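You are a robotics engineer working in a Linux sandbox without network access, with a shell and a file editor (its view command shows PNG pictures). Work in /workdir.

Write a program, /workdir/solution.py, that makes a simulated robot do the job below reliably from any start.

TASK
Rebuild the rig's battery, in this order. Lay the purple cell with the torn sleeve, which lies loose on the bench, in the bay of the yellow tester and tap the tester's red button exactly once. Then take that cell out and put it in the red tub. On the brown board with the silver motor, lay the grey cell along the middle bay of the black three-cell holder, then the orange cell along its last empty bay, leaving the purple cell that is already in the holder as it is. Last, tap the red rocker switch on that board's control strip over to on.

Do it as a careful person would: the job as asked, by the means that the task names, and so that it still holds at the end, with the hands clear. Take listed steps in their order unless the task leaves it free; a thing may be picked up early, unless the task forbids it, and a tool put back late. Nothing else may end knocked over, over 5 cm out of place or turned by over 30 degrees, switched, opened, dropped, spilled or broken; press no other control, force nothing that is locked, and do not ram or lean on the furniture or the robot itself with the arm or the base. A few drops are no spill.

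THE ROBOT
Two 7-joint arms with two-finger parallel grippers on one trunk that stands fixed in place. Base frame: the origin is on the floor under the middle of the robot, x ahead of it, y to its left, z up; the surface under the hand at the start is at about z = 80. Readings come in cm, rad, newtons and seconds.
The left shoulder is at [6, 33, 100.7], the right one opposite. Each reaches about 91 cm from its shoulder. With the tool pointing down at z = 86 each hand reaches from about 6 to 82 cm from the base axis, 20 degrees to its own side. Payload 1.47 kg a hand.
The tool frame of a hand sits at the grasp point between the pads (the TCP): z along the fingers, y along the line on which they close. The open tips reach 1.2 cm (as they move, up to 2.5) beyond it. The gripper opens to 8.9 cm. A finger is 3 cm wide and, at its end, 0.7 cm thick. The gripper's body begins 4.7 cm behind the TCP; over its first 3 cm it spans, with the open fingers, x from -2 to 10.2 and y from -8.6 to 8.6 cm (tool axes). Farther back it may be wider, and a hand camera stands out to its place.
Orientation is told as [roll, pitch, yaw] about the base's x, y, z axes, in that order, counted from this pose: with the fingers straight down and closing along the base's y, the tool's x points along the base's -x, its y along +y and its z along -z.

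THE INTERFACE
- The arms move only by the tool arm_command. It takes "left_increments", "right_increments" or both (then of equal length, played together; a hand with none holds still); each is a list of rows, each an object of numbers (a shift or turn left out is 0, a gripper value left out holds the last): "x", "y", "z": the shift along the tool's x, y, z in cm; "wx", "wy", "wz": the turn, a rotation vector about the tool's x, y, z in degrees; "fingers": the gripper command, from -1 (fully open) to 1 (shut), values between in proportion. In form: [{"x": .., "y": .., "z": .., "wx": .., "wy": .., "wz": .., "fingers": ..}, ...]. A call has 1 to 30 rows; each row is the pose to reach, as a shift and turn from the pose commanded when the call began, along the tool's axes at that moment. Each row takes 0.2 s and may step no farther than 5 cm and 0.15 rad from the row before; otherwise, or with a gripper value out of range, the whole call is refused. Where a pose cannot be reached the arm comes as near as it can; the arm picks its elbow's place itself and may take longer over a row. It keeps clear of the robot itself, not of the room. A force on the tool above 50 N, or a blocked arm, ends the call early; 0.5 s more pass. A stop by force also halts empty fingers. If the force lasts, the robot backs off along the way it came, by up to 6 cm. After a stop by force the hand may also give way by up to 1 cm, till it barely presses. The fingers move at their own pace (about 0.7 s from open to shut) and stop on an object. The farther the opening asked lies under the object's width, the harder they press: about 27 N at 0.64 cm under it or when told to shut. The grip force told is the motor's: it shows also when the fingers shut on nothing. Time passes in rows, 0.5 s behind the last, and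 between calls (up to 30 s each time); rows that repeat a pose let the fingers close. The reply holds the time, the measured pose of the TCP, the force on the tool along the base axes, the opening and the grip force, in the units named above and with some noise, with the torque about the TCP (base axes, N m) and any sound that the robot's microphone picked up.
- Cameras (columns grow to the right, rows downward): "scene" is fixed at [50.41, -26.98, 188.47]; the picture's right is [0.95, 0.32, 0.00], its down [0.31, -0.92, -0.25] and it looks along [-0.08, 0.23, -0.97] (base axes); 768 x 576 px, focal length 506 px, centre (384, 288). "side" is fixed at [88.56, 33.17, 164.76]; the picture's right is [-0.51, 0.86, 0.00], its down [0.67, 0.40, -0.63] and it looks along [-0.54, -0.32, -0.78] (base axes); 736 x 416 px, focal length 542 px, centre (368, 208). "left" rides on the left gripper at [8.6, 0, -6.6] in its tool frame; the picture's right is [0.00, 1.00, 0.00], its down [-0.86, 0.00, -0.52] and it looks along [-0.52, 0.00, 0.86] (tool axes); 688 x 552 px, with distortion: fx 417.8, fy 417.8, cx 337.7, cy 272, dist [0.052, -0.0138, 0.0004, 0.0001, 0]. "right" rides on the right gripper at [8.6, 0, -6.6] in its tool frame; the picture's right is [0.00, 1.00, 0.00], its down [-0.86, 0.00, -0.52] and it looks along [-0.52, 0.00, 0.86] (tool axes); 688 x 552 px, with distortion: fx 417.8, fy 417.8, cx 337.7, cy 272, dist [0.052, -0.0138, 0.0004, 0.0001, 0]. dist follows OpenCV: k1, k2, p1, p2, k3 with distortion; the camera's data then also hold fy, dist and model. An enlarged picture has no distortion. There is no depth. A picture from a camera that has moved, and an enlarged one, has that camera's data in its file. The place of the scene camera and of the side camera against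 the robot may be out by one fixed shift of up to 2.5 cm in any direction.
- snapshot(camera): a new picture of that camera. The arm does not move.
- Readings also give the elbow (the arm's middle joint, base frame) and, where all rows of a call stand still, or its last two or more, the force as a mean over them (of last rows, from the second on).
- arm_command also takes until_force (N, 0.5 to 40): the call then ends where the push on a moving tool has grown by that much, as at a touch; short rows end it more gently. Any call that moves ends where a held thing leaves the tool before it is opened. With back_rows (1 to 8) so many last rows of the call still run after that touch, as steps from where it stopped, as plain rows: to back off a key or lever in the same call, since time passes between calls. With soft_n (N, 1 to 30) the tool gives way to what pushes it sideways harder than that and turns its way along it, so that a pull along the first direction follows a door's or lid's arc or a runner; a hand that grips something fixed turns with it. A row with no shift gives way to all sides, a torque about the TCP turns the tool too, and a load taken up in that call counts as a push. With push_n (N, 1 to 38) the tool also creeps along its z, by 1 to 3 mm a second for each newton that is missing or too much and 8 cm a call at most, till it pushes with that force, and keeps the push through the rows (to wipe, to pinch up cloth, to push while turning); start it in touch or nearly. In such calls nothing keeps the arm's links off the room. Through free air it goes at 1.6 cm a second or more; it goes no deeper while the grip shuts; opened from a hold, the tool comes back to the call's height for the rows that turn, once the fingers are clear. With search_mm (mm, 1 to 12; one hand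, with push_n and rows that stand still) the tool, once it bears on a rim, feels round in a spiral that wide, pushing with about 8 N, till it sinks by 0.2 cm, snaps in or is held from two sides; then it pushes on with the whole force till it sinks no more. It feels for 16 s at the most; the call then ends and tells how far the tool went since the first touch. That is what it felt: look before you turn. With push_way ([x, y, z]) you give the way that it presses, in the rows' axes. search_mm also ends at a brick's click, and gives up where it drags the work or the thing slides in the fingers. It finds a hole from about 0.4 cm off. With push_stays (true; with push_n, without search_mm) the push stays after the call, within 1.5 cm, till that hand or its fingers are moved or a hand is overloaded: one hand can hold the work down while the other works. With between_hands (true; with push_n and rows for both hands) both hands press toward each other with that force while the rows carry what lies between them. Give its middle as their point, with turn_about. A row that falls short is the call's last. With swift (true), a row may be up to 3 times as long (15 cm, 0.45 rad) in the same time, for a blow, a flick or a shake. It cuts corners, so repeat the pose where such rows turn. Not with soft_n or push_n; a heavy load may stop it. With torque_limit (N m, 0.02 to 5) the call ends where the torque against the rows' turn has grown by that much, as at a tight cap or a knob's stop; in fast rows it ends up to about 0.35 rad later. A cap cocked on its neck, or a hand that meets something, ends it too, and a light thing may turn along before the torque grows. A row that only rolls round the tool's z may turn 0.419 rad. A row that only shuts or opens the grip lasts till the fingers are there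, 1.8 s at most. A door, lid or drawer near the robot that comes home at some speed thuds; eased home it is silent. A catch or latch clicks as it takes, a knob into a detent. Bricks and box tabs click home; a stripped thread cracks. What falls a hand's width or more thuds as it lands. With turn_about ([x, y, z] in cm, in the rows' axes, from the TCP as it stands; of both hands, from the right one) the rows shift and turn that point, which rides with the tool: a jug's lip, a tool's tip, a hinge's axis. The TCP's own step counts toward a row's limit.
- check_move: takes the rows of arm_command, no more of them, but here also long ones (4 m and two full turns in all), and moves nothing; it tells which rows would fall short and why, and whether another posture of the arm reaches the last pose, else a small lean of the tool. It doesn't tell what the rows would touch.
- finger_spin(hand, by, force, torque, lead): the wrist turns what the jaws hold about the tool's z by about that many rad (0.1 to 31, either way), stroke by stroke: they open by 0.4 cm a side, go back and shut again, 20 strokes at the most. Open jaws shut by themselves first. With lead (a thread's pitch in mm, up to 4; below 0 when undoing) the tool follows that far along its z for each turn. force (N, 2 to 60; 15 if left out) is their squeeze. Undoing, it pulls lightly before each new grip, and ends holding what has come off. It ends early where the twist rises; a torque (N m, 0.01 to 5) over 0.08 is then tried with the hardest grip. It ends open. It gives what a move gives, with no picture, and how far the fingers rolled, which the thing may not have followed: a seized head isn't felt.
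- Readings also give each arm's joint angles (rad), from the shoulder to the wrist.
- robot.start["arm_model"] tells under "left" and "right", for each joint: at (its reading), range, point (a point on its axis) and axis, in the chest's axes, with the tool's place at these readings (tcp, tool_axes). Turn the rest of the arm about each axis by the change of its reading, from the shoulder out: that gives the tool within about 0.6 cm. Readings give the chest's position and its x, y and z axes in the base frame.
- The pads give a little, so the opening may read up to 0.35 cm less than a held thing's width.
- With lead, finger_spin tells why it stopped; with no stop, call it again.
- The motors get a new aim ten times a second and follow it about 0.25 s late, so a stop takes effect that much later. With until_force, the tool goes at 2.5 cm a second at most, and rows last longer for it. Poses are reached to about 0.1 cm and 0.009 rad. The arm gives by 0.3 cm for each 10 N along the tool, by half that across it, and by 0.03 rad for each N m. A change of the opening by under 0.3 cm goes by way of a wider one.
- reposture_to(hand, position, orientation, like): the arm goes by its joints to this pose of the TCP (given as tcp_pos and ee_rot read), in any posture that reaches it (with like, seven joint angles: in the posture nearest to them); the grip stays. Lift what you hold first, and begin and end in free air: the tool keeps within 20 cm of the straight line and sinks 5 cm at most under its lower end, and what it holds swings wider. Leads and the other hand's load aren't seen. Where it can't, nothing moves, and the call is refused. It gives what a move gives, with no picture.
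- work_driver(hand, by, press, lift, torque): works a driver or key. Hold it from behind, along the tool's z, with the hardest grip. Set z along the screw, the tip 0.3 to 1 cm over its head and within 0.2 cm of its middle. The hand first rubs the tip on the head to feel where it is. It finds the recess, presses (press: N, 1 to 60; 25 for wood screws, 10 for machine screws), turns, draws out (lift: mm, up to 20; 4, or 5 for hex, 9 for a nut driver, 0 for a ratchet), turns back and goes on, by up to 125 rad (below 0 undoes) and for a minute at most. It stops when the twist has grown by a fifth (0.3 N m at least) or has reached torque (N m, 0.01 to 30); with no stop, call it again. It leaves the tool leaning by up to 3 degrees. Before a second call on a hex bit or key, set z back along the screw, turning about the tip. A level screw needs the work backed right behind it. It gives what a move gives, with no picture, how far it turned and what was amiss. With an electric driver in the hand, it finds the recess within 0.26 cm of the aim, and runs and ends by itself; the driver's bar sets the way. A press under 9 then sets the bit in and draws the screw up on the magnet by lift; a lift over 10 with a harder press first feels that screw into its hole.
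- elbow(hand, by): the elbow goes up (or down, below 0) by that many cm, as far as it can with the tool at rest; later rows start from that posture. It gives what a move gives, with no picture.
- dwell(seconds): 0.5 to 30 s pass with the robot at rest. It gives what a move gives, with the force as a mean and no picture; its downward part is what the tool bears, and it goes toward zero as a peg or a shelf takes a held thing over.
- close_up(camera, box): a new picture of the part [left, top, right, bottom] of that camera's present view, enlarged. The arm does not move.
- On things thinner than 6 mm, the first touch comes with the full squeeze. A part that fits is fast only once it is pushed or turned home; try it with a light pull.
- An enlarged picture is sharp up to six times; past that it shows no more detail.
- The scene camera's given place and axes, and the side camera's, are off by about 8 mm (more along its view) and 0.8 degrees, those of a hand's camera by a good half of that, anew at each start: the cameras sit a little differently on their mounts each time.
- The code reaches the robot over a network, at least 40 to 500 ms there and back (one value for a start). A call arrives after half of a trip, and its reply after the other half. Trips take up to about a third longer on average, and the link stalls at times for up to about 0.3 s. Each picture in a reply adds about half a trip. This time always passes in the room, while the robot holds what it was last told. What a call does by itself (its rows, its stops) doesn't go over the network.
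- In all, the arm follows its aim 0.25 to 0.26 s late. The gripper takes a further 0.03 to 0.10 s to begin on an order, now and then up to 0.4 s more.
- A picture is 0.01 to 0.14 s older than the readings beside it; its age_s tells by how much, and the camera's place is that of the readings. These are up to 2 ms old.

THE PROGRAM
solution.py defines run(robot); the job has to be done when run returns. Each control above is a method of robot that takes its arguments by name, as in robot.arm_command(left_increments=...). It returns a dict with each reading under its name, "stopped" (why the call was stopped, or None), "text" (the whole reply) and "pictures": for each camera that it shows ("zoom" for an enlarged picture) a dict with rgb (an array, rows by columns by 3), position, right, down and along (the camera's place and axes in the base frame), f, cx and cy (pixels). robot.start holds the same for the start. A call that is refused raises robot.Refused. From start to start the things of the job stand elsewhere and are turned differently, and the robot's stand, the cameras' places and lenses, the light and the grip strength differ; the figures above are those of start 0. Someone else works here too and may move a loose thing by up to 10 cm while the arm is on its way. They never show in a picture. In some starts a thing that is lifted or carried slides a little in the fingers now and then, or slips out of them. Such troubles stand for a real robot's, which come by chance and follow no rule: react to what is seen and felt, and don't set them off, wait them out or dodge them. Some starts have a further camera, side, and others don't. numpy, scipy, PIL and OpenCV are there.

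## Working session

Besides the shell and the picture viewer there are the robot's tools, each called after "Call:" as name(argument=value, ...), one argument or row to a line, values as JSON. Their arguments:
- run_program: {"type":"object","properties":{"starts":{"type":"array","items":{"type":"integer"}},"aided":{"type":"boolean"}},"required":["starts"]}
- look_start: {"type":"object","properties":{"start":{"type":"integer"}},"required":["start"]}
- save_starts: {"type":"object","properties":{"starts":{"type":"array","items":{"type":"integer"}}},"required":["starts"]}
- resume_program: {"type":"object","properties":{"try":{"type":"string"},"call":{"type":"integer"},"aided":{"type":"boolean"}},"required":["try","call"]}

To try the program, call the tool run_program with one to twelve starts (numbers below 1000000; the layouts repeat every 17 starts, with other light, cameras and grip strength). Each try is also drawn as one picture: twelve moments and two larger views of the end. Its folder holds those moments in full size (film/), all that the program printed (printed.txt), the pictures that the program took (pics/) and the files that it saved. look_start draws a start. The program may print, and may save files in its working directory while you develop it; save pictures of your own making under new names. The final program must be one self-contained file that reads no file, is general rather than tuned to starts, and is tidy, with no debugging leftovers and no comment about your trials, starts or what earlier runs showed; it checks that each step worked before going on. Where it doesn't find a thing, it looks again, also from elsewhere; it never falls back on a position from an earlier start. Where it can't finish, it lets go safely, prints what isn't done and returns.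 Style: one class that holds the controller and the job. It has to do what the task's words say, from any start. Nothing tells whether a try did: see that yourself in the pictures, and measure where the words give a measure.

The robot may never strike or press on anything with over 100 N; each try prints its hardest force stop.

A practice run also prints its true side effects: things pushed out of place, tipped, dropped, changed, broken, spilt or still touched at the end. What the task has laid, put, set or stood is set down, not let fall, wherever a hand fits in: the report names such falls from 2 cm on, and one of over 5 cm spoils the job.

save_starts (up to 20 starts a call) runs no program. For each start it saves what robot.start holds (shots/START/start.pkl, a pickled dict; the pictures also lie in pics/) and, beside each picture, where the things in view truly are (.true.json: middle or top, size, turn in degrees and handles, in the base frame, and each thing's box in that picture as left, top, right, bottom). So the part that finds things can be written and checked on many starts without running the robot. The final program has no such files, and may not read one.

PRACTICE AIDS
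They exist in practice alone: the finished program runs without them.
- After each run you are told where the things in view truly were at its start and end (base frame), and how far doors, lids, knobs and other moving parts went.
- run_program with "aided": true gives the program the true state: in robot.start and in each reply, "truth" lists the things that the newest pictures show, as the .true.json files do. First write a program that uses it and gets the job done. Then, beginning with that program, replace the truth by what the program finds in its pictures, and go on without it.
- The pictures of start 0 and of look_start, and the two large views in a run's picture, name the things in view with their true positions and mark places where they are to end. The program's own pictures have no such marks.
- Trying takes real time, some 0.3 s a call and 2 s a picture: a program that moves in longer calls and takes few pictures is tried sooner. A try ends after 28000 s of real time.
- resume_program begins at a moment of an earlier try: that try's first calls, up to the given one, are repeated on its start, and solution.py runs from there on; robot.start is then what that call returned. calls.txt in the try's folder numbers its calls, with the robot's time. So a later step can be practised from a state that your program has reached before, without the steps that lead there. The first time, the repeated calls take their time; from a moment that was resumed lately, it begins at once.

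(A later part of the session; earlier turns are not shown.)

Call:
run_program(
  starts=[744983,335582,877425,450440,936921,820246,875318,777438,641527,83301,569762,915513],
)

```text
start 744983: the program ran to its end; ended at 421 s after 175 calls; force stops 0; side effects: none; picture: runs/032_start744983/film.png
truly, at the start (base frame, cm): lithium cell with the torn sleeve middle [40.0, 15.6, 80.9], turned -60.0 degrees; tester bay top [48.0, -16.8, 81.3], turned -90.0 degrees; test button middle [44.1, -19.9, 82.3], slid to -0.0 (shut 0.0, open 0.2); spent cell tub middle [47.3, -55.2, 82.0], turned 132.0 degrees; grey lithium cell middle [32.8, 9.2, 80.9], turned -15.0 degrees; centre holder bay top [69.6, -2.8, 80.4], turned -88.0 degrees; orange lithium cell middle [47.2, 32.1, 80.9], turned 9.0 degrees; front holder bay top [67.6, -2.4, 80.4], turned -88.0 degrees; load switch middle [58.8, 20.0, 82.4], turned to -12.0 degrees (shut -12.0, open 12.0); tester bay spring middle [48.0, -20.2, 82.2], slid to -0.16 (shut -0.2, open 0.1); cell tester middle [45.4, -17.0, 81.5], turned -90.0 degrees; speed dial middle [58.8, 10.5, 82.9], turned to 0.0 degrees (shut 0.0, open 240.0); charge switch middle [58.8, 15.5, 82.4], turned to -12.0 degrees (shut -12.0, open 12.0); fan test button middle [58.8, 4.8, 82.5], slid to -0.0 (shut 0.0, open 0.2); battery board middle [64.0, 8.5, 82.2], turned -90.0 degrees; red motor wire middle [65.7, 4.3, 83.8]
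truly, at the end (base frame, cm): lithium cell with the torn sleeve middle [47.9, -55.2, 81.1], turned -47.0 degrees; tester bay top [48.0, -17.0, 81.3], turned -92.0 degrees; test button middle [44.0, -20.0, 82.3], slid to -0.0 (shut 0.0, open 0.2); spent cell tub middle [47.3, -55.2, 82.0], turned 132.0 degrees; grey lithium cell middle [69.6, -2.8, 81.4], turned -88.0 degrees; centre holder bay top [69.6, -2.8, 80.4], turned -88.0 degrees; orange lithium cell middle [67.6, -2.3, 81.4], turned 92.0 degrees; front holder bay top [67.6, -2.3, 80.4], turned -88.0 degrees; load switch middle [58.8, 20.0, 82.4], turned to 12.0 degrees (shut -12.0, open 12.0); cap middle [41.5, -70.0, 92.9], turned -90.0 degrees; bottle of rinse water middle [41.5, -70.0, 86.8], turned -90.0 degrees; fibreboard offcut middle [58.0, 35.0, 80.1], turned -20.0 degrees; cell tester middle [45.4, -17.1, 81.5], turned -92.0 degrees; flux cleaning toothbrush middle [32.5, -75.0, 80.8], turned -82.0 degrees; fibreboard mounting pad middle [59.0, -26.5, 80.3], turned -98.0 degrees; wired circuit board middle [66.0, 50.0, 81.0], turned -84.0 degrees
truly, parts that move: test button slides from 0 (shut) to 2 (open) mm: -0 at the start, -0 to -0 on the way, -0 at the end; load switch turns from -12 (shut) to 12 (open) degrees: -12 at the start, -12 to 12 on the way, 12 at the end; tester bay spring slides from -2 (shut) to 1 (open) mm: -1.6 at the start, -1.6 to 0.8 on the way, -1.6 at the end; speed dial turns from 0 (shut) to 240 (open) degrees: 0 at the start, 0 to 0 on the way, 0 at the end; charge switch turns from -12 (shut) to 12 (open) degrees: -12 at the start, -12 to -12 on the way, -12 at the end; fan test button slides from 0 (shut) to 2 (open) mm: -0 at the start, -0 to -0 on the way,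 -0 at the end; front holder bay spring slides from -2 (shut) to 1 (open) mm: -1.6 at the start, -1.6 to 0 on the way, -0.1 at the end; centre holder bay spring slides from -2 (shut) to 1 (open) mm: -1.6 at the start, -1.6 to -0.1 on the way, -0.1 at the end
Done.

start 335582: the program ran to its end; ended at 358 s after 178 calls; force stops 0; side effects: none; picture: runs/032_start335582/film.png
truly, at the start (base frame, cm): lithium cell with the torn sleeve middle [38.5, 5.1, 80.9], turned -58.0 degrees; tester bay top [53.0, -11.8, 81.3], turned -90.0 degrees; test button middle [49.1, -14.9, 82.3], slid to -0.0 (shut 0.0, open 0.2); spent cell tub middle [66.2, -43.3, 82.0], turned 92.0 degrees; grey lithium cell middle [34.2, 23.7, 80.9], turned -48.0 degrees; centre holder bay top [74.6, 2.2, 80.4], turned -88.0 degrees; orange lithium cell middle [53.6, 6.8, 80.9], turned -39.0 degrees; front holder bay top [72.6, 2.6, 80.4], turned -88.0 degrees; load switch middle [63.8, 25.0, 82.4], turned to -12.0 degrees (shut -12.0, open 12.0); cell tester middle [50.4, -12.0, 81.5], turned -90.0 degrees; tester bay spring middle [53.0, -15.2, 82.2], slid to -0.16 (shut -0.2, open 0.1); fibreboard mounting pad middle [64.0, -21.5, 80.3], turned -98.0 degrees
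truly, at the end (base frame, cm): lithium cell with the torn sleeve middle [66.0, -43.7, 81.1], turned -89.0 degrees; tester bay top [53.0, -12.3, 81.3], turned -90.0 degrees; test button middle [49.1, -15.4, 82.3], slid to -0.0 (shut 0.0, open 0.2); spent cell tub middle [66.2, -43.3, 82.0], turned 92.0 degrees; grey lithium cell middle [74.6, 2.2, 81.4], turned -88.0 degrees; centre holder bay top [74.6, 2.2, 80.4], turned -88.0 degrees; orange lithium cell middle [72.7, 2.6, 81.4], turned 92.0 degrees; front holder bay top [72.6, 2.6, 80.4], turned -88.0 degrees; load switch middle [63.9, 24.9, 82.4], turned to 12.0 degrees (shut -12.0, open 12.0); cap middle [46.5, -65.0, 92.9], turned -90.0 degrees; bottle of rinse water middle [46.5, -65.0, 86.8], turned -90.0 degrees; flux cleaning toothbrush middle [37.5, -70.0, 80.8], turned -82.0 degrees; fibreboard offcut middle [63.0, 40.0, 80.1], turned -20.0 degrees; cell tester middle [50.5, -12.5, 81.5], turned -90.0 degrees
truly, parts that move: test button slides from 0 (shut) to 2 (open) mm: -0 at the start, -0 to -0 on the way, -0 at the end; load switch turns from -12 (shut) to 12 (open) degrees: -12 at the start, -12 to 12 on the way, 12 at the end; tester bay spring slides from -2 (shut) to 1 (open) mm: -1.6 at the start, -1.6 to 1.1 on the way, -1.6 at the end; front holder bay spring slides from -2 (shut) to 1 (open) mm: -1.6 at the start, -1.6 to -0.1 on the way, -0.1 at the end; fan test button slides from 0 (shut) to 2 (open) mm: -0 at the start, -0 to -0 on the way, -0 at the end; centre holder bay spring slides from -2 (shut) to 1 (open) mm: -1.6 at the start, -1.6 to -0.1 on the way, -0.1 at the end; speed dial turns from 0 (shut) to 240 (open) degrees: 0 at the start, 0 to 0 on the way, 0 at the end; charge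 switch turns from -12 (shut) to 12 (open) degrees: -12 at the start, -12 to -12 on the way, -12 at the end
Done.

start 877425: the program ran to its end; ended at 404 s after 206 calls; force stops 0; side effects: none; picture: runs/032_start877425/film.png
truly, at the start (base frame, cm): lithium cell with the torn sleeve middle [40.3, -14.4, 80.9], turned 22.0 degrees; tester bay top [53.0, -16.8, 81.3], turned -90.0 degrees; test button middle [49.1, -19.9, 82.3], slid to -0.0 (shut 0.0, open 0.2); spent cell tub middle [53.7, -39.5, 82.0], turned 136.0 degrees; grey lithium cell middle [52.7, 18.5, 80.9], turned -90.0 degrees; centre holder bay top [74.6, -2.8, 80.4], turned -88.0 degrees; orange lithium cell middle [59.9, 29.5, 80.9], turned -5.0 degrees; front holder bay top [72.6, -2.4, 80.4], turned -88.0 degrees; load switch middle [63.8, 20.0, 82.4], turned to -12.0 degrees (shut -12.0, open 12.0); cell tester middle [50.4, -17.0, 81.5], turned -90.0 degrees; tester bay spring middle [53.0, -20.2, 82.2], slid to -0.16 (shut -0.2, open 0.1); speed dial middle [63.8, 10.5, 82.9], turned to 0.0 degrees (shut 0.0, open 240.0); charge switch middle [63.8, 15.5, 82.4], turned to -12.0 degrees (shut -12.0, open 12.0); fan test button middle [63.8, 4.8, 82.5], slid to -0.0 (shut 0.0, open 0.2); fibreboard mounting pad middle [64.0, -26.5, 80.3], turned -98.0 degrees
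truly, at the end (base frame, cm): lithium cell with the torn sleeve middle [54.0, -39.8, 81.1], turned -44.0 degrees; tester bay top [52.8, -17.0, 81.3], turned -90.0 degrees; test button middle [48.9, -20.1, 82.3], slid to -0.0 (shut 0.0, open 0.2); spent cell tub middle [53.7, -39.5, 82.0], turned 136.0 degrees; grey lithium cell middle [74.7, -2.9, 81.4], turned -88.0 degrees; centre holder bay top [74.6, -2.9, 80.4], turned -88.0 degrees; orange lithium cell middle [72.6, -2.5, 81.4], turned 92.0 degrees; front holder bay top [72.6, -2.5, 80.4], turned -88.0 degrees; load switch middle [63.9, 19.9, 82.4], turned to 12.0 degrees (shut -12.0, open 12.0); cap middle [46.5, -70.0, 92.9], turned -90.0 degrees; bottle of rinse water middle [46.5, -70.0, 86.8], turned -90.0 degrees; flux cleaning toothbrush middle [37.5, -75.0, 80.8], turned -82.0 degrees; fibreboard offcut middle [63.0, 35.0, 80.1], turned -20.0 degrees; cell tester middle [50.3, -17.2, 81.5], turned -90.0 degrees; fibreboard mounting pad middle [64.0, -26.5, 80.3], turned -98.0 degrees
truly, parts that move: test button slides from 0 (shut) to 2 (open) mm: -0 at the start, -0 to -0 on the way, -0 at the end; load switch turns from -12 (shut) to 12 (open) degrees: -12 at the start, -12 to 12 on the way, 12 at the end; tester bay spring slides from -2 (shut) to 1 (open) mm: -1.6 at the start, -1.6 to 0.9 on the way, -1.6 at the end; speed dial turns from 0 (shut) to 240 (open) degrees: 0 at the start, 0 to 0 on the way, 0 at the end; charge switch turns from -12 (shut) to 12 (open) degrees: -12 at the start, -12 to -12 on the way, -12 at the end; fan test button slides from 0 (shut) to 2 (open) mm: -0 at the start, -0 to -0 on the way, -0 at the end; centre holder bay spring slides from -2 (shut) to 1 (open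) mm: -1.6 at the start, -1.6 to -0.1 on the way, -0.1 at the end; front holder bay spring slides from -2 (shut) to 1 (open) mm: -1.6 at the start, -1.6 to 0.1 on the way, -0.1 at the end
Done.

start 450440: the program ran to its end; ended at 342 s after 167 calls; force stops 0; side effects: none; picture: runs/032_start450440/film.png
truly, at the start (base frame, cm): lithium cell with the torn sleeve middle [42.9, 4.8, 80.9], turned -56.0 degrees; tester bay top [43.0, -11.8, 81.3], turned -90.0 degrees; test button middle [39.1, -14.9, 82.3], slid to -0.0 (shut 0.0, open 0.2); spent cell tub middle [32.7, -49.0, 82.0], turned -5.0 degrees; grey lithium cell middle [27.9, -11.8, 80.9], turned 8.0 degrees; centre holder bay top [64.6, 2.2, 80.4], turned -88.0 degrees; orange lithium cell middle [26.9, 12.2, 80.9], turned -109.0 degrees; front holder bay top [62.6, 2.6, 80.4], turned -88.0 degrees; load switch middle [53.8, 25.0, 82.4], turned to -12.0 degrees (shut -12.0, open 12.0); speed dial middle [53.8, 15.5, 82.9], turned to 0.0 degrees (shut 0.0, open 240.0); fan test button middle [53.8, 9.8, 82.5], slid to -0.0 (shut 0.0, open 0.2); charge switch middle [53.8, 20.5, 82.4], turned to -12.0 degrees (shut -12.0, open 12.0); tester bay spring middle [43.0, -15.2, 82.2], slid to -0.16 (shut -0.2, open 0.1); red motor wire middle [60.7, 9.3, 83.8]; battery board middle [59.0, 13.5, 82.2], turned -90.0 degrees; cell tester middle [40.4, -12.0, 81.5], turned -90.0 degrees
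truly, at the end (base frame, cm): lithium cell with the torn sleeve middle [33.0, -49.1, 81.1], turned -5.0 degrees; tester bay top [43.1, -12.2, 81.3], turned -93.0 degrees; test button middle [39.0, -15.1, 82.3], slid to -0.0 (shut 0.0, open 0.2); spent cell tub middle [32.7, -49.0, 82.0], turned -5.0 degrees; grey lithium cell middle [64.6, 2.3, 81.4], turned -88.0 degrees; centre holder bay top [64.6, 2.3, 80.4], turned -88.0 degrees; orange lithium cell middle [62.6, 2.7, 81.4], turned 92.0 degrees; front holder bay top [62.6, 2.7, 80.4], turned -88.0 degrees; load switch middle [53.8, 25.0, 82.4], turned to 12.0 degrees (shut -12.0, open 12.0); bottle of rinse water middle [36.5, -65.0, 86.8], turned -90.0 degrees; fibreboard offcut middle [53.0, 40.0, 80.1], turned -20.0 degrees; flux cleaning toothbrush middle [27.5, -70.0, 80.8], turned -82.0 degrees; fibreboard offcut middle [60.0, 38.8, 80.1], turned 20.0 degrees; charge switch middle [53.8, 20.5, 82.4], turned to -12.0 degrees (shut -12.0, open 12.0); heatproof board middle [61.0, 54.0, 80.2], turned -90.0 degrees; wired circuit board middle [61.0, 55.0, 81.0], turned -84.0 degrees
truly, parts that move: test button slides from 0 (shut) to 2 (open) mm: -0 at the start, -0 to -0 on the way, -0 at the end; load switch turns from -12 (shut) to 12 (open) degrees: -12 at the start, -12 to 12 on the way, 12 at the end; speed dial turns from 0 (shut) to 240 (open) degrees: 0 at the start, 0 to 0 on the way, 0 at the end; fan test button slides from 0 (shut) to 2 (open) mm: -0 at the start, -0 to -0 on the way, -0 at the end; charge switch turns from -12 (shut) to 12 (open) degrees: -12 at the start, -12 to -12 on the way, -12 at the end; tester bay spring slides from -2 (shut) to 1 (open) mm: -1.6 at the start, -1.6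 to 0.8 on the way, -1.6 at the end; glue gun trigger turns from 0 (shut) to 16 (open) degrees: -0 at the start, -0 to -0 on the way, -0 at the end; front holder bay spring slides from -2 (shut) to 1 (open) mm: -1.6 at the start, -1.6 to -0.1 on the way, -0.1 at the end
Done.

start 936921: the program ran to its end; ended at 355 s after 182 calls; force stops 0; side effects: none; picture: runs/032_start936921/film.png
truly, at the start (base frame, cm): lithium cell with the torn sleeve middle [40.2, 13.4, 80.9], turned -123.0 degrees; tester bay top [48.0, -16.8, 81.3], turned -90.0 degrees; test button middle [44.1, -19.9, 82.3], slid to -0.0 (shut 0.0, open 0.2); spent cell tub middle [35.8, -45.1, 82.0], turned -19.0 degrees; grey lithium cell middle [48.6, 22.0, 80.9], turned 59.0 degrees; centre holder bay top [69.6, -2.8, 80.4], turned -88.0 degrees; orange lithium cell middle [35.0, 30.4, 80.9], turned 76.0 degrees; front holder bay top [67.6, -2.4, 80.4], turned -88.0 degrees; load switch middle [58.8, 20.0, 82.4], turned to -12.0 degrees (shut -12.0, open 12.0); cell tester middle [45.4, -17.0, 81.5], turned -90.0 degrees; tester bay spring middle [48.0, -20.2, 82.2], slid to -0.16 (shut -0.2, open 0.1); speed dial middle [58.8, 10.5, 82.9], turned to 0.0 degrees (shut 0.0, open 240.0); charge switch middle [58.8, 15.5, 82.4], turned to -12.0 degrees (shut -12.0, open 12.0); fan test button middle [58.8, 4.8, 82.5], slid to -0.0 (shut 0.0, open 0.2); battery board middle [64.0, 8.5, 82.2], turned -90.0 degrees; red motor wire middle [65.7, 4.3, 83.8]
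truly, at the end (base frame, cm): lithium cell with the torn sleeve middle [36.3, -45.6, 81.1], turned -19.0 degrees; tester bay top [47.9, -17.0, 81.3], turned -91.0 degrees; test button middle [43.9, -20.1, 82.3], slid to -0.0 (shut 0.0, open 0.2); spent cell tub middle [35.8, -45.1, 82.0], turned -19.0 degrees; grey lithium cell middle [69.6, -2.9, 81.4], turned -88.0 degrees; centre holder bay top [69.6, -2.9, 80.4], turned -88.0 degrees; orange lithium cell middle [67.6, -2.5, 81.4], turned 92.0 degrees; front holder bay top [67.6, -2.5, 80.4], turned -88.0 degrees; load switch middle [58.9, 19.9, 82.4], turned to 12.0 degrees (shut -12.0, open 12.0); cap middle [41.5, -70.0, 92.9], turned -90.0 degrees; bottle of rinse water middle [41.5, -70.0, 86.8], turned -90.0 degrees; fibreboard offcut middle [58.0, 35.0, 80.1], turned -20.0 degrees; cell tester middle [45.3, -17.2, 81.5], turned -91.0 degrees; flux cleaning toothbrush middle [32.5, -75.0, 80.8], turned -82.0 degrees; fibreboard mounting pad middle [59.0, -26.5, 80.3], turned -98.0 degrees; wired circuit board middle [66.0, 50.0, 81.0], turned -84.0 degrees
truly, parts that move: test button slides from 0 (shut) to 2 (open) mm: -0 at the start, -0 to -0 on the way, -0 at the end; load switch turns from -12 (shut) to 12 (open) degrees: -12 at the start, -12 to 12 on the way, 12 at the end; tester bay spring slides from -2 (shut) to 1 (open) mm: -1.6 at the start, -1.6 to 1 on the way, -1.6 at the end; speed dial turns from 0 (shut) to 240 (open) degrees: 0 at the start, 0 to 0 on the way, 0 at the end; charge switch turns from -12 (shut) to 12 (open) degrees: -12 at the start, -12 to -12 on the way, -12 at the end; fan test button slides from 0 (shut) to 2 (open) mm: -0 at the start, -0 to -0 on the way, -0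 at the end; front holder bay spring slides from -2 (shut) to 1 (open) mm: -1.6 at the start, -1.6 to -0.1 on the way, -0.1 at the end; centre holder bay spring slides from -2 (shut) to 1 (open) mm: -1.6 at the start, -1.6 to -0.1 on the way, -0.1 at the end
Done.

start 820246: the program ran to its end; ended at 355 s after 172 calls; force stops 0; side effects: none; picture: runs/032_start820246/film.png
truly, at the start (base frame, cm): lithium cell with the torn sleeve middle [27.8, 8.5, 80.9], turned -58.0 degrees; tester bay top [48.0, -11.8, 81.3], turned -90.0 degrees; test button middle [44.1, -14.9, 82.3], slid to -0.0 (shut 0.0, open 0.2); spent cell tub middle [55.0, -32.9, 82.0], turned -26.0 degrees; grey lithium cell middle [42.8, 16.9, 80.9], turned 71.0 degrees; centre holder bay top [69.6, 2.2, 80.4], turned -88.0 degrees; orange lithium cell middle [41.3, 34.6, 80.9], turned 9.0 degrees; front holder bay top [67.6, 2.6, 80.4], turned -88.0 degrees; load switch middle [58.8, 25.0, 82.4], turned to -12.0 degrees (shut -12.0, open 12.0); cell tester middle [45.4, -12.0, 81.5], turned -90.0 degrees; tester bay spring middle [48.0, -15.2, 82.2], slid to -0.16 (shut -0.2, open 0.1); fan test button middle [58.8, 9.8, 82.5], slid to -0.0 (shut 0.0, open 0.2); fibreboard mounting pad middle [59.0, -21.5, 80.3], turned -98.0 degrees; speed dial middle [58.8, 15.5, 82.9], turned to 0.0 degrees (shut 0.0, open 240.0); charge switch middle [58.8, 20.5, 82.4], turned to -12.0 degrees (shut -12.0, open 12.0); red motor wire middle [65.7, 9.3, 83.8]
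truly, at the end (base frame, cm): lithium cell with the torn sleeve middle [55.4, -33.2, 81.1], turned -27.0 degrees; tester bay top [48.0, -12.2, 81.3], turned -90.0 degrees; test button middle [44.1, -15.4, 82.3], slid to -0.0 (shut 0.0, open 0.2); spent cell tub middle [55.0, -32.9, 82.0], turned -26.0 degrees; grey lithium cell middle [69.6, 2.2, 81.4], turned -88.0 degrees; centre holder bay top [69.6, 2.2, 80.4], turned -88.0 degrees; orange lithium cell middle [67.6, 2.6, 81.4], turned 92.0 degrees; front holder bay top [67.6, 2.6, 80.4], turned -88.0 degrees; load switch middle [58.8, 25.0, 82.4], turned to 12.0 degrees (shut -12.0, open 12.0); cap middle [41.5, -65.0, 92.9], turned -90.0 degrees; bottle of rinse water middle [41.5, -65.0, 86.8], turned -90.0 degrees; flux cleaning toothbrush middle [32.5, -70.0, 80.8], turned -82.0 degrees; fibreboard offcut middle [58.0, 40.0, 80.1], turned -20.0 degrees; lab beaker middle [43.0, -75.5, 84.7], turned -90.0 degrees; fibreboard offcut middle [65.0, 38.8, 80.1], turned 20.0 degrees; charge switch middle [58.8, 20.5, 82.4], turned to -12.0 degrees (shut -12.0, open 12.0)
truly, parts that move: test button slides from 0 (shut) to 2 (open) mm: -0 at the start, -0 to -0 on the way, -0 at the end; load switch turns from -12 (shut) to 12 (open) degrees: -12 at the start, -12 to 12 on the way, 12 at the end; tester bay spring slides from -2 (shut) to 1 (open) mm: -1.6 at the start, -1.6 to 0.7 on the way, -1.6 at the end; fan test button slides from 0 (shut) to 2 (open) mm: -0 at the start, -0 to -0 on the way, -0 at the end; speed dial turns from 0 (shut) to 240 (open) degrees: 0 at the start, 0 to 0 on the way, 0 at the end; charge switch turns from -12 (shut) to 12 (open) degrees: -12 at the start, -12 to -12 on the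 way, -12 at the end; front holder bay spring slides from -2 (shut) to 1 (open) mm: -1.6 at the start, -1.6 to -0.1 on the way, -0.1 at the end; centre holder bay spring slides from -2 (shut) to 1 (open) mm: -1.6 at the start, -1.6 to -0.1 on the way, -0.1 at the end
Done.

start 875318: the program ran to its end; ended at 337 s after 173 calls; force stops 0; side effects: none; picture: runs/032_start875318/film.png
truly, at the start (base frame, cm): lithium cell with the torn sleeve middle [22.7, 24.6, 80.9], turned -88.0 degrees; tester bay top [43.0, -6.8, 81.3], turned -90.0 degrees; test button middle [39.1, -9.9, 82.3], slid to -0.0 (shut 0.0, open 0.2); spent cell tub middle [33.8, -22.0, 82.0], turned -158.0 degrees; grey lithium cell middle [29.8, -7.6, 80.9], turned -96.0 degrees; centre holder bay top [64.6, 7.2, 80.4], turned -88.0 degrees; orange lithium cell middle [36.7, 32.2, 80.9], turned 30.0 degrees; front holder bay top [62.6, 7.6, 80.4], turned -88.0 degrees; load switch middle [53.8, 30.0, 82.4], turned to -12.0 degrees (shut -12.0, open 12.0); tester bay spring middle [43.0, -10.2, 82.2], slid to -0.16 (shut -0.2, open 0.1); cell tester middle [40.4, -7.0, 81.5], turned -90.0 degrees; fibreboard mounting pad middle [54.0, -16.5, 80.3], turned -98.0 degrees; fan test button middle [53.8, 14.8, 82.5], slid to -0.0 (shut 0.0, open 0.2); front holder bay spring middle [62.7, 4.2, 81.4], slid to -0.16 (shut -0.2, open 0.1); red motor wire middle [60.7, 14.3, 83.8]; speed dial middle [53.8, 20.5, 82.9], turned to 0.0 degrees (shut 0.0, open 240.0)
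truly, at the end (base frame, cm): lithium cell with the torn sleeve middle [34.1, -21.7, 81.1], turned 22.0 degrees; tester bay top [43.2, -6.8, 81.3], turned -91.0 degrees; test button middle [39.2, -9.9, 82.3], slid to -0.0 (shut 0.0, open 0.2); spent cell tub middle [33.8, -22.0, 82.0], turned -158.0 degrees; grey lithium cell middle [64.6, 7.1, 81.4], turned -88.0 degrees; centre holder bay top [64.6, 7.1, 80.4], turned -88.0 degrees; orange lithium cell middle [62.6, 7.5, 81.4], turned 92.0 degrees; front holder bay top [62.6, 7.5, 80.4], turned -88.0 degrees; load switch middle [53.9, 29.9, 82.4], turned to 12.0 degrees (shut -12.0, open 12.0); cap middle [36.5, -60.0, 92.9], turned -90.0 degrees; bottle of rinse water middle [36.5, -60.0, 86.8], turned -90.0 degrees; fibreboard offcut middle [53.0, 45.0, 80.1], turned -20.0 degrees; flux cleaning toothbrush middle [27.5, -65.0, 80.8], turned -82.0 degrees; lab beaker middle [38.0, -70.5, 84.7], turned -90.0 degrees; charge switch middle [53.8, 25.4, 82.4], turned to -12.0 degrees (shut -12.0, open 12.0); fibreboard offcut middle [60.0, 43.8, 80.1], turned 20.0 degrees
truly, parts that move: test button slides from 0 (shut) to 2 (open) mm: -0 at the start, -0 to -0 on the way, -0 at the end; load switch turns from -12 (shut) to 12 (open) degrees: -12 at the start, -12 to 12 on the way, 12 at the end; tester bay spring slides from -2 (shut) to 1 (open) mm: -1.6 at the start, -1.6 to 0.8 on the way, -1.6 at the end; fan test button slides from 0 (shut) to 2 (open) mm: -0 at the start, -0 to -0 on the way, -0 at the end; front holder bay spring slides from -2 (shut) to 1 (open) mm: -1.6 at the start, -1.6 to -0 on the way, -0.1 at the end; speed dial turns from 0 (shut) to 240 (open) degrees: 0 at the start, 0 to 0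 on the way, 0 at the end; charge switch turns from -12 (shut) to 12 (open) degrees: -12 at the start, -12 to -12 on the way, -12 at the end; glue gun trigger turns from 0 (shut) to 16 (open) degrees: -0 at the start, -0 to -0 on the way, -0 at the end
Done.

start 777438: the program ran to its end; ended at 425 s after 201 calls; force stops 0; side effects: none; picture: runs/032_start777438/film.png
truly, at the start (base frame, cm): lithium cell with the torn sleeve middle [42.4, 20.8, 80.9], turned -12.0 degrees; tester bay top [43.0, -11.8, 81.3], turned -90.0 degrees; test button middle [39.1, -14.9, 82.3], slid to -0.0 (shut 0.0, open 0.2); spent cell tub middle [38.4, -49.0, 82.0], turned -147.0 degrees; grey lithium cell middle [27.0, -13.0, 80.9], turned -37.0 degrees; centre holder bay top [64.6, 2.2, 80.4], turned -88.0 degrees; orange lithium cell middle [27.9, -6.4, 80.9], turned 27.0 degrees; front holder bay top [62.6, 2.6, 80.4], turned -88.0 degrees; load switch middle [53.8, 25.0, 82.4], turned to -12.0 degrees (shut -12.0, open 12.0); tester bay spring middle [43.0, -15.2, 82.2], slid to -0.16 (shut -0.2, open 0.1); cell tester middle [40.4, -12.0, 81.5], turned -90.0 degrees; speed dial middle [53.8, 15.5, 82.9], turned to 0.0 degrees (shut 0.0, open 240.0); fan test button middle [53.8, 9.8, 82.5], slid to -0.0 (shut 0.0, open 0.2); charge switch middle [53.8, 20.5, 82.4], turned to -12.0 degrees (shut -12.0, open 12.0); fibreboard mounting pad middle [54.0, -21.5, 80.3], turned -98.0 degrees; red motor wire middle [60.7, 9.3, 83.8]
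truly, at the end (base frame, cm): lithium cell with the torn sleeve middle [38.5, -48.8, 81.1], turned 33.0 degrees; tester bay top [42.8, -12.1, 81.3], turned -88.0 degrees; test button middle [39.0, -15.4, 82.3], slid to -0.0 (shut 0.0, open 0.2); spent cell tub middle [38.4, -49.0, 82.0], turned -147.0 degrees; grey lithium cell middle [64.6, 2.2, 81.4], turned -88.0 degrees; centre holder bay top [64.6, 2.2, 80.4], turned -88.0 degrees; orange lithium cell middle [62.6, 2.6, 81.4], turned 92.0 degrees; front holder bay top [62.6, 2.6, 80.4], turned -88.0 degrees; load switch middle [53.9, 25.0, 82.4], turned to 12.0 degrees (shut -12.0, open 12.0); cap middle [36.5, -65.0, 92.9], turned -90.0 degrees; bottle of rinse water middle [36.5, -65.0, 86.8], turned -90.0 degrees; fibreboard offcut middle [53.0, 40.0, 80.1], turned -20.0 degrees; flux cleaning toothbrush middle [27.5, -70.0, 80.8], turned -82.0 degrees; fibreboard offcut middle [60.0, 38.8, 80.1], turned 20.0 degrees; lab beaker middle [38.0, -75.5, 84.7], turned -90.0 degrees; charge switch middle [53.8, 20.5, 82.4], turned to -12.0 degrees (shut -12.0, open 12.0)
truly, parts that move: test button slides from 0 (shut) to 2 (open) mm: -0 at the start, -0 to -0 on the way, -0 at the end; load switch turns from -12 (shut) to 12 (open) degrees: -12 at the start, -12 to 12 on the way, 12 at the end; tester bay spring slides from -2 (shut) to 1 (open) mm: -1.6 at the start, -1.6 to 0.8 on the way, -1.6 at the end; speed dial turns from 0 (shut) to 240 (open) degrees: 0 at the start, 0 to 0 on the way, 0 at the end; fan test button slides from 0 (shut) to 2 (open) mm: -0 at the start, -0 to -0 on the way, -0 at the end; charge switch turns from -12 (shut) to 12 (open) degrees: -12 at the start, -12 to -12 on the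 way, -12 at the end; glue gun trigger turns from 0 (shut) to 16 (open) degrees: -0 at the start, -0 to -0 on the way, -0 at the end; front holder bay spring slides from -2 (shut) to 1 (open) mm: -1.6 at the start, -1.6 to -0 on the way, -0.1 at the end
Done.

start 641527: the program ran to its end; ended at 352 s after 166 calls; force stops 0; side effects: none; picture: runs/032_start641527/film.png
truly, at the start (base frame, cm): lithium cell with the torn sleeve middle [34.2, -2.6, 80.9], turned 90.0 degrees; tester bay top [48.0, -11.8, 81.3], turned -90.0 degrees; test button middle [44.1, -14.9, 82.3], slid to -0.0 (shut 0.0, open 0.2); spent cell tub middle [53.3, -40.7, 82.0], turned -152.0 degrees; grey lithium cell middle [35.6, 16.9, 80.9], turned -127.0 degrees; centre holder bay top [69.6, 2.2, 80.4], turned -88.0 degrees; orange lithium cell middle [50.1, 3.0, 80.9], turned 110.0 degrees; front holder bay top [67.6, 2.6, 80.4], turned -88.0 degrees; load switch middle [58.8, 25.0, 82.4], turned to -12.0 degrees (shut -12.0, open 12.0); tester bay spring middle [48.0, -15.2, 82.2], slid to -0.16 (shut -0.2, open 0.1); cell tester middle [45.4, -12.0, 81.5], turned -90.0 degrees; speed dial middle [58.8, 15.5, 82.9], turned to 0.0 degrees (shut 0.0, open 240.0); fan test button middle [58.8, 9.8, 82.5], slid to -0.0 (shut 0.0, open 0.2); charge switch middle [58.8, 20.5, 82.4], turned to -12.0 degrees (shut -12.0, open 12.0); battery board middle [64.0, 13.5, 82.2], turned -90.0 degrees; fibreboard mounting pad middle [59.0, -21.5, 80.3], turned -98.0 degrees
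truly, at the end (base frame, cm): lithium cell with the torn sleeve middle [53.6, -40.6, 81.1], turned 28.0 degrees; tester bay top [47.8, -12.0, 81.3], turned -91.0 degrees; spent cell tub middle [53.3, -40.7, 82.0], turned -152.0 degrees; grey lithium cell middle [69.6, 2.2, 81.4], turned -87.0 degrees; centre holder bay top [69.6, 2.2, 80.4], turned -88.0 degrees; orange lithium cell middle [67.6, 2.6, 81.4], turned 92.0 degrees; front holder bay top [67.6, 2.6, 80.4], turned -88.0 degrees; load switch middle [58.8, 25.0, 82.4], turned to 12.0 degrees (shut -12.0, open 12.0); cap middle [41.5, -65.0, 92.9], turned -90.0 degrees; bottle of rinse water middle [41.5, -65.0, 86.8], turned -90.0 degrees; fibreboard offcut middle [58.0, 40.0, 80.1], turned -20.0 degrees; flux cleaning toothbrush middle [32.5, -70.0, 80.8], turned -82.0 degrees; lab beaker middle [43.0, -75.5, 84.7], turned -90.0 degrees; fibreboard offcut middle [65.0, 38.8, 80.1], turned 20.0 degrees; charge switch middle [58.8, 20.5, 82.4], turned to -12.0 degrees (shut -12.0, open 12.0); cell tester middle [45.3, -12.2, 81.5], turned -91.0 degrees
truly, parts that move: test button slides from 0 (shut) to 2 (open) mm: -0 at the start, -0 to -0 on the way, -0 at the end; load switch turns from -12 (shut) to 12 (open) degrees: -12 at the start, -12 to 12 on the way, 12 at the end; tester bay spring slides from -2 (shut) to 1 (open) mm: -1.6 at the start, -1.6 to 1 on the way, -1.6 at the end; speed dial turns from 0 (shut) to 240 (open) degrees: 0 at the start, 0 to 0 on the way, 0 at the end; fan test button slides from 0 (shut) to 2 (open) mm: -0 at the start, -0 to -0 on the way, -0 at the end; charge switch turns from -12 (shut) to 12 (open) degrees: -12 at the start, -12 to -12 on the way, -12 at the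 end; front holder bay spring slides from -2 (shut) to 1 (open) mm: -1.6 at the start, -1.6 to -0.1 on the way, -0.1 at the end; centre holder bay spring slides from -2 (shut) to 1 (open) mm: -1.6 at the start, -1.6 to -0.1 on the way, -0.1 at the end
Done.

start 83301: the program ran to its end; ended at 348 s after 172 calls; force stops 0; side effects: none; picture: runs/032_start83301/film.png
truly, at the start (base frame, cm): lithium cell with the torn sleeve middle [60.9, -13.6, 80.9], turned 68.0 degrees; tester bay top [53.0, -11.8, 81.3], turned -90.0 degrees; test button middle [49.1, -14.9, 82.3], slid to -0.0 (shut 0.0, open 0.2); spent cell tub middle [64.5, -36.4, 82.0], turned -152.0 degrees; grey lithium cell middle [51.7, 26.1, 80.9], turned 82.0 degrees; centre holder bay top [74.6, 2.2, 80.4], turned -88.0 degrees; orange lithium cell middle [39.7, -4.2, 80.9], turned 54.0 degrees; front holder bay top [72.6, 2.6, 80.4], turned -88.0 degrees; load switch middle [63.8, 25.0, 82.4], turned to -12.0 degrees (shut -12.0, open 12.0); charge switch middle [63.8, 20.5, 82.4], turned to -12.0 degrees (shut -12.0, open 12.0); speed dial middle [63.8, 15.5, 82.9], turned to 0.0 degrees (shut 0.0, open 240.0); fan test button middle [63.8, 9.8, 82.5], slid to -0.0 (shut 0.0, open 0.2); tester bay spring middle [53.0, -15.2, 82.2], slid to -0.16 (shut -0.2, open 0.1); cell tester middle [50.4, -12.0, 81.5], turned -90.0 degrees; battery board middle [69.0, 13.5, 82.2], turned -90.0 degrees; fibreboard offcut middle [63.0, 40.0, 80.1], turned -20.0 degrees
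truly, at the end (base frame, cm): lithium cell with the torn sleeve middle [64.9, -36.2, 81.1], turned 28.0 degrees; tester bay top [53.0, -12.0, 81.3], turned -91.0 degrees; test button middle [49.0, -15.1, 82.3], slid to -0.0 (shut 0.0, open 0.2); spent cell tub middle [64.5, -36.4, 82.0], turned -152.0 degrees; grey lithium cell middle [74.6, 2.1, 81.4], turned -88.0 degrees; centre holder bay top [74.6, 2.1, 80.4], turned -88.0 degrees; orange lithium cell middle [72.6, 2.5, 81.4], turned 92.0 degrees; front holder bay top [72.6, 2.5, 80.4], turned -88.0 degrees; load switch middle [63.9, 24.9, 82.4], turned to 12.0 degrees (shut -12.0, open 12.0); cap middle [46.5, -65.0, 92.9], turned -90.0 degrees; bottle of rinse water middle [46.5, -65.0, 86.8], turned -90.0 degrees; flux cleaning toothbrush middle [37.5, -70.0, 80.8], turned -82.0 degrees; fibreboard offcut middle [63.0, 40.0, 80.1], turned -20.0 degrees; lab beaker middle [48.0, -75.5, 84.7], turned -90.0 degrees; cell tester middle [50.4, -12.2, 81.5], turned -91.0 degrees
truly, parts that move: test button slides from 0 (shut) to 2 (open) mm: -0 at the start, -0 to -0 on the way, -0 at the end; load switch turns from -12 (shut) to 12 (open) degrees: -12 at the start, -12 to 12 on the way, 12 at the end; charge switch turns from -12 (shut) to 12 (open) degrees: -12 at the start, -12 to -12 on the way, -12 at the end; speed dial turns from 0 (shut) to 240 (open) degrees: 0 at the start, 0 to 0 on the way, 0 at the end; fan test button slides from 0 (shut) to 2 (open) mm: -0 at the start, -0 to -0 on the way, -0 at the end; tester bay spring slides from -2 (shut) to 1 (open) mm: -1.6 at the start, -1.6 to 0.6 on the way, -1.6 at the end; front holder bay spring slides from -2 (shut) to 1 (open) mm: -1.6 at the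 start, -1.6 to -0.1 on the way, -0.1 at the end; centre holder bay spring slides from -2 (shut) to 1 (open) mm: -1.6 at the start, -1.6 to -0.1 on the way, -0.1 at the end
Done.

start 569762: the program ran to its end; ended at 505 s after 264 calls; force stops 0; side effects: spent tray was pushed out of place; cell tester was pushed out of place; cell tester was dropped, not set down; picture: runs/032_start569762/film.png
truly, at the start (base frame, cm): lithium cell with the torn sleeve middle [37.6, 4.3, 80.9], turned -79.0 degrees; tester bay top [48.0, -11.8, 81.3], turned -90.0 degrees; test button middle [44.1, -14.9, 82.3], slid to -0.0 (shut 0.0, open 0.2); spent cell tub middle [39.6, -43.8, 82.0], turned -117.0 degrees; grey lithium cell middle [28.4, -6.1, 80.9], turned 42.0 degrees; centre holder bay top [69.6, 2.2, 80.4], turned -88.0 degrees; orange lithium cell middle [35.8, 28.5, 80.9], turned 65.0 degrees; front holder bay top [67.6, 2.6, 80.4], turned -88.0 degrees; load switch middle [58.8, 25.0, 82.4], turned to -12.0 degrees (shut -12.0, open 12.0); tester bay spring middle [48.0, -15.2, 82.2], slid to -0.16 (shut -0.2, open 0.1); cell tester middle [45.4, -12.0, 81.5], turned -90.0 degrees; speed dial middle [58.8, 15.5, 82.9], turned to 0.0 degrees (shut 0.0, open 240.0); charge switch middle [58.8, 20.5, 82.4], turned to -12.0 degrees (shut -12.0, open 12.0); fan test button middle [58.8, 9.8, 82.5], slid to -0.0 (shut 0.0, open 0.2); fibreboard mounting pad middle [59.0, -21.5, 80.3], turned -98.0 degrees
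truly, at the end (base frame, cm): lithium cell with the torn sleeve middle [48.0, -43.8, 81.1], turned -90.0 degrees; tester bay top [38.6, -45.2, 81.3], turned -136.0 degrees; test button middle [33.6, -44.5, 82.3], slid to -0.0 (shut 0.0, open 0.2); spent cell tub middle [47.8, -43.3, 82.0], turned -90.0 degrees; grey lithium cell middle [69.6, 2.2, 81.4], turned -88.0 degrees; centre holder bay top [69.6, 2.2, 80.4], turned -88.0 degrees; orange lithium cell middle [67.6, 2.6, 81.4], turned 92.0 degrees; front holder bay top [67.6, 2.6, 80.4], turned -88.0 degrees; load switch middle [58.8, 25.0, 82.4], turned to 12.0 degrees (shut -12.0, open 12.0); tester bay spring middle [36.1, -47.5, 82.2], slid to -0.16 (shut -0.2, open 0.1); cap middle [41.5, -65.0, 92.9], turned -90.0 degrees; cell tester middle [36.7, -43.5, 81.5], turned -136.0 degrees; bottle of rinse water middle [41.5, -65.0, 86.8], turned -90.0 degrees; fibreboard offcut middle [58.0, 40.0, 80.1], turned -20.0 degrees; flux cleaning toothbrush middle [32.5, -70.0, 80.8], turned -82.0 degrees; fibreboard offcut middle [65.0, 38.8, 80.1], turned 20.0 degrees
truly, parts that move: test button slides from 0 (shut) to 2 (open) mm: -0 at the start, -0 to 2 on the way, -0 at the end; load switch turns from -12 (shut) to 12 (open) degrees: -12 at the start, -12 to 12 on the way, 12 at the end; tester bay spring slides from -2 (shut) to 1 (open) mm: -1.6 at the start, -1.6 to 1.4 on the way, -1.6 at the end; speed dial turns from 0 (shut) to 240 (open) degrees: 0 at the start, 0 to 0 on the way, 0 at the end; charge switch turns from -12 (shut) to 12 (open) degrees: -12 at the start, -12 to -12 on the way, -12 at the end; fan test button slides from 0 (shut) to 2 (open) mm: -0 at the start, -0 to -0 on the way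, -0 at the end; front holder bay spring slides from -2 (shut) to 1 (open) mm: -1.6 at the start, -1.6 to -0.1 on the way, -0.1 at the end; back holder bay spring slides from -2 (shut) to 1 (open) mm: -0.1 at the start, -0.2 to -0.1 on the way, -0.1 at the end
Setback: the fingers did not get round the torn cell
Setback: lost sight of the tester
Setback: lost sight of the tester
Setback: the fingers did not come down beside the cell
Done.

start 915513: the program ran to its end; ended at 346 s after 184 calls; force stops 0; side effects: none; picture: runs/032_start915513/film.png
truly, at the start (base frame, cm): lithium cell with the torn sleeve middle [40.3, 2.7, 80.9], turned 65.0 degrees; tester bay top [48.0, -6.8, 81.3], turned -90.0 degrees; test button middle [44.1, -9.9, 82.3], slid to -0.0 (shut 0.0, open 0.2); spent cell tub middle [52.6, -31.4, 82.0], turned -122.0 degrees; grey lithium cell middle [40.2, 25.4, 80.9], turned -106.0 degrees; centre holder bay top [69.6, 7.2, 80.4], turned -88.0 degrees; orange lithium cell middle [49.8, 16.6, 80.9], turned 135.0 degrees; front holder bay top [67.6, 7.6, 80.4], turned -88.0 degrees; load switch middle [58.8, 30.0, 82.4], turned to -12.0 degrees (shut -12.0, open 12.0); tester bay spring middle [48.0, -10.2, 82.2], slid to -0.16 (shut -0.2, open 0.1); cell tester middle [45.4, -7.0, 81.5], turned -90.0 degrees; speed dial middle [58.8, 20.5, 82.9], turned to 0.0 degrees (shut 0.0, open 240.0); fan test button middle [58.8, 14.8, 82.5], slid to -0.0 (shut 0.0, open 0.2); charge switch middle [58.8, 25.5, 82.4], turned to -12.0 degrees (shut -12.0, open 12.0); fibreboard mounting pad middle [59.0, -16.5, 80.3], turned -98.0 degrees
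truly, at the end (base frame, cm): lithium cell with the torn sleeve middle [52.8, -31.0, 81.1], turned 58.0 degrees; tester bay top [48.2, -7.2, 81.3], turned -90.0 degrees; spent cell tub middle [52.6, -31.4, 82.0], turned -122.0 degrees; grey lithium cell middle [69.6, 7.2, 81.4], turned -87.0 degrees; centre holder bay top [69.6, 7.2, 80.4], turned -88.0 degrees; orange lithium cell middle [67.7, 7.6, 81.4], turned 92.0 degrees; front holder bay top [67.6, 7.6, 80.4], turned -88.0 degrees; load switch middle [58.9, 29.9, 82.4], turned to 12.0 degrees (shut -12.0, open 12.0); cap middle [41.5, -60.0, 92.9], turned -90.0 degrees; bottle of rinse water middle [41.5, -60.0, 86.8], turned -90.0 degrees; flux cleaning toothbrush middle [32.5, -65.0, 80.8], turned -82.0 degrees; fibreboard offcut middle [58.0, 45.0, 80.1], turned -20.0 degrees; lab beaker middle [43.0, -70.5, 84.7], turned -90.0 degrees; charge switch middle [58.8, 25.4, 82.4], turned to -12.0 degrees (shut -12.0, open 12.0); fibreboard offcut middle [65.0, 43.8, 80.1], turned 20.0 degrees; speed dial middle [58.8, 20.4, 82.9], turned to 0.0 degrees (shut 0.0, open 240.0)
truly, parts that move: test button slides from 0 (shut) to 2 (open) mm: -0 at the start, -0 to -0 on the way, -0 at the end; load switch turns from -12 (shut) to 12 (open) degrees: -12 at the start, -12 to 12 on the way, 12 at the end; tester bay spring slides from -2 (shut) to 1 (open) mm: -1.6 at the start, -1.6 to 0.9 on the way, -1.6 at the end; speed dial turns from 0 (shut) to 240 (open) degrees: 0 at the start, 0 to 0 on the way, 0 at the end; fan test button slides from 0 (shut) to 2 (open) mm: -0 at the start, -0 to -0 on the way, -0 at the end; charge switch turns from -12 (shut) to 12 (open) degrees: -12 at the start, -12 to -12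 on the way, -12 at the end; front holder bay spring slides from -2 (shut) to 1 (open) mm: -1.6 at the start, -1.6 to -0.1 on the way, -0.1 at the end; cooling fan rotor turns from 0 (shut) to 360 (open) degrees: -0 at the start, -0 to -0 on the way, -0 at the end
Done.
```

View /workdir/runs/032_start569762/film.png

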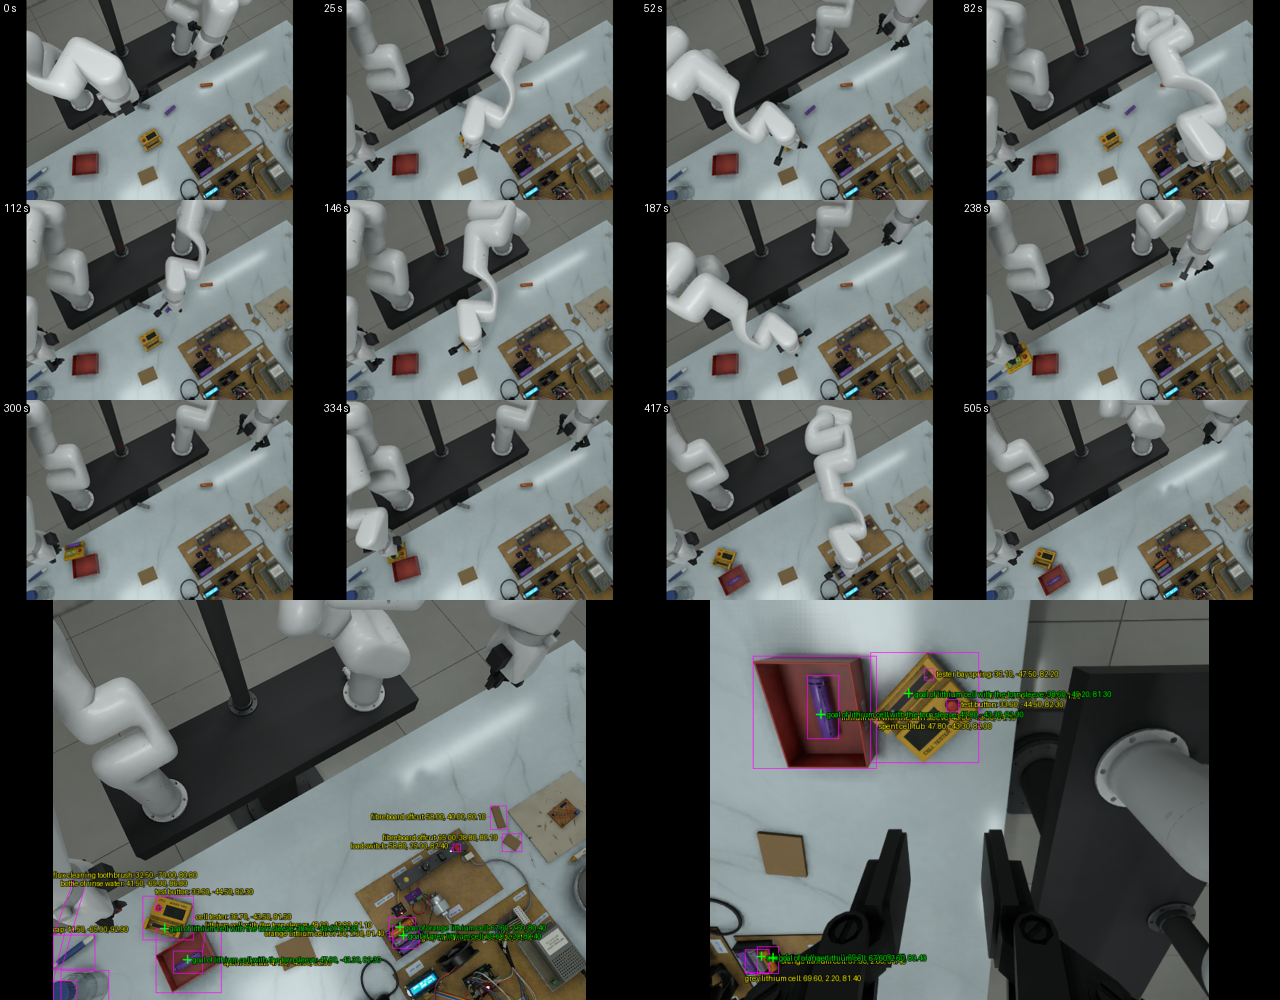

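```bash
cd /workdir/runs/032_start569762; ls . pics | head -80; sed -n 60,135p calls.txt | cut -c1-220
```

```text
.:
calls.txt
film
film.png
pics
printed.txt
solution.py

pics:
000_left.json
000_left.png
000_right.json
000_right.png
000_scene.json
000_scene.png
000_side.json
000_side.png
004_scene.json
004_scene.png
005_right.json
005_right.png
006_left.json
006_left.png
007_side.json
007_side.png
010_right.json
010_right.png
014_left.json
014_left.png
016_left.json
016_left.png
019_left.json
019_left.png
021_left.json
021_left.png
024_left.json
024_left.png
026_left.json
026_left.png
032_right.json
032_right.png
034_right.json
034_right.png
037_right.json
037_right.png
039_right.json
039_right.png
045_left.json
045_left.png
048_left.json
048_left.png
052_left.json
052_left.png
065_left.json
065_left.png
078_left.json
078_left.png
085_left.json
085_left.png
087_left.json
087_left.png
095_left.json
095_left.png
100_right.json
100_right.png
104_right.json
104_right.png
118_right.json
118_right.png
120_right.json
120_right.png
126_right.json
126_right.png
128_scene.json
128_scene.png
129_right.json
129_right.png
130_left.json
130_left.png
131_side.json
60 139.9 s arm_command
61 140.0 s snapshot
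62 141.2 s arm_command
63 144.3 s arm_command
64 145.3 s arm_command
65 146.3 s arm_command
66 147.6 s arm_command
67 147.7 s snapshot
68 149.3 s arm_command
69 149.5 s snapshot
70 151.7 s arm_command
71 152.9 s arm_command
72 153.9 s arm_command
73 157.3 s arm_command
74 158.3 s arm_command
75 159.9 s arm_command
76 160.1 s snapshot
77 166.7 s arm_command
78 168.7 s arm_command
79 170.7 s arm_command
80 170.8 s snapshot
81 177.1 s arm_command
82 179.1 s arm_command
83 179.2 s snapshot
84 181.2 s arm_command
85 182.3 s arm_command
86 183.3 s arm_command
87 184.3 s arm_command
88 186.7 s arm_command
89 188.3 s arm_command
90 189.6 s arm_command
91 191.8 s arm_command
92 195.7 s reposture_to
93 201.1 s arm_command
94 203.2 s arm_command
95 203.3 s snapshot
96 205.4 s arm_command
97 205.5 s snapshot
98 206.6 s arm_command
99 208.8 s arm_command
100 212.5 s reposture_to
101 217.8 s arm_command
102 218.0 s snapshot
103 221.9 s arm_command
104 222.0 s snapshot
105 222.2 s snapshot
106 222.4 s snapshot
107 222.6 s snapshot
108 225.4 s arm_command
109 225.5 s snapshot
110 227.8 s arm_command
111 231.8 s arm_command
112 231.9 s snapshot
113 237.5 s arm_command
114 239.6 s arm_command
115 239.7 s snapshot
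116 245.3 s arm_command
117 247.3 s arm_command
118 247.4 s snapshot
119 253.2 s arm_command
120 255.2 s arm_command
121 255.3 s snapshot
122 260.9 s arm_command
123 262.9 s arm_command
124 266.8 s arm_command
125 266.9 s snapshot
126 272.5 s arm_command
127 274.5 s arm_command
128 274.6 s snapshot
129 277.5 s arm_command
130 277.6 s snapshot
131 283.8 s arm_command
132 285.8 s arm_command
133 285.9 s snapshot
134 287.5 s arm_command
135 287.6 s snapshot
```

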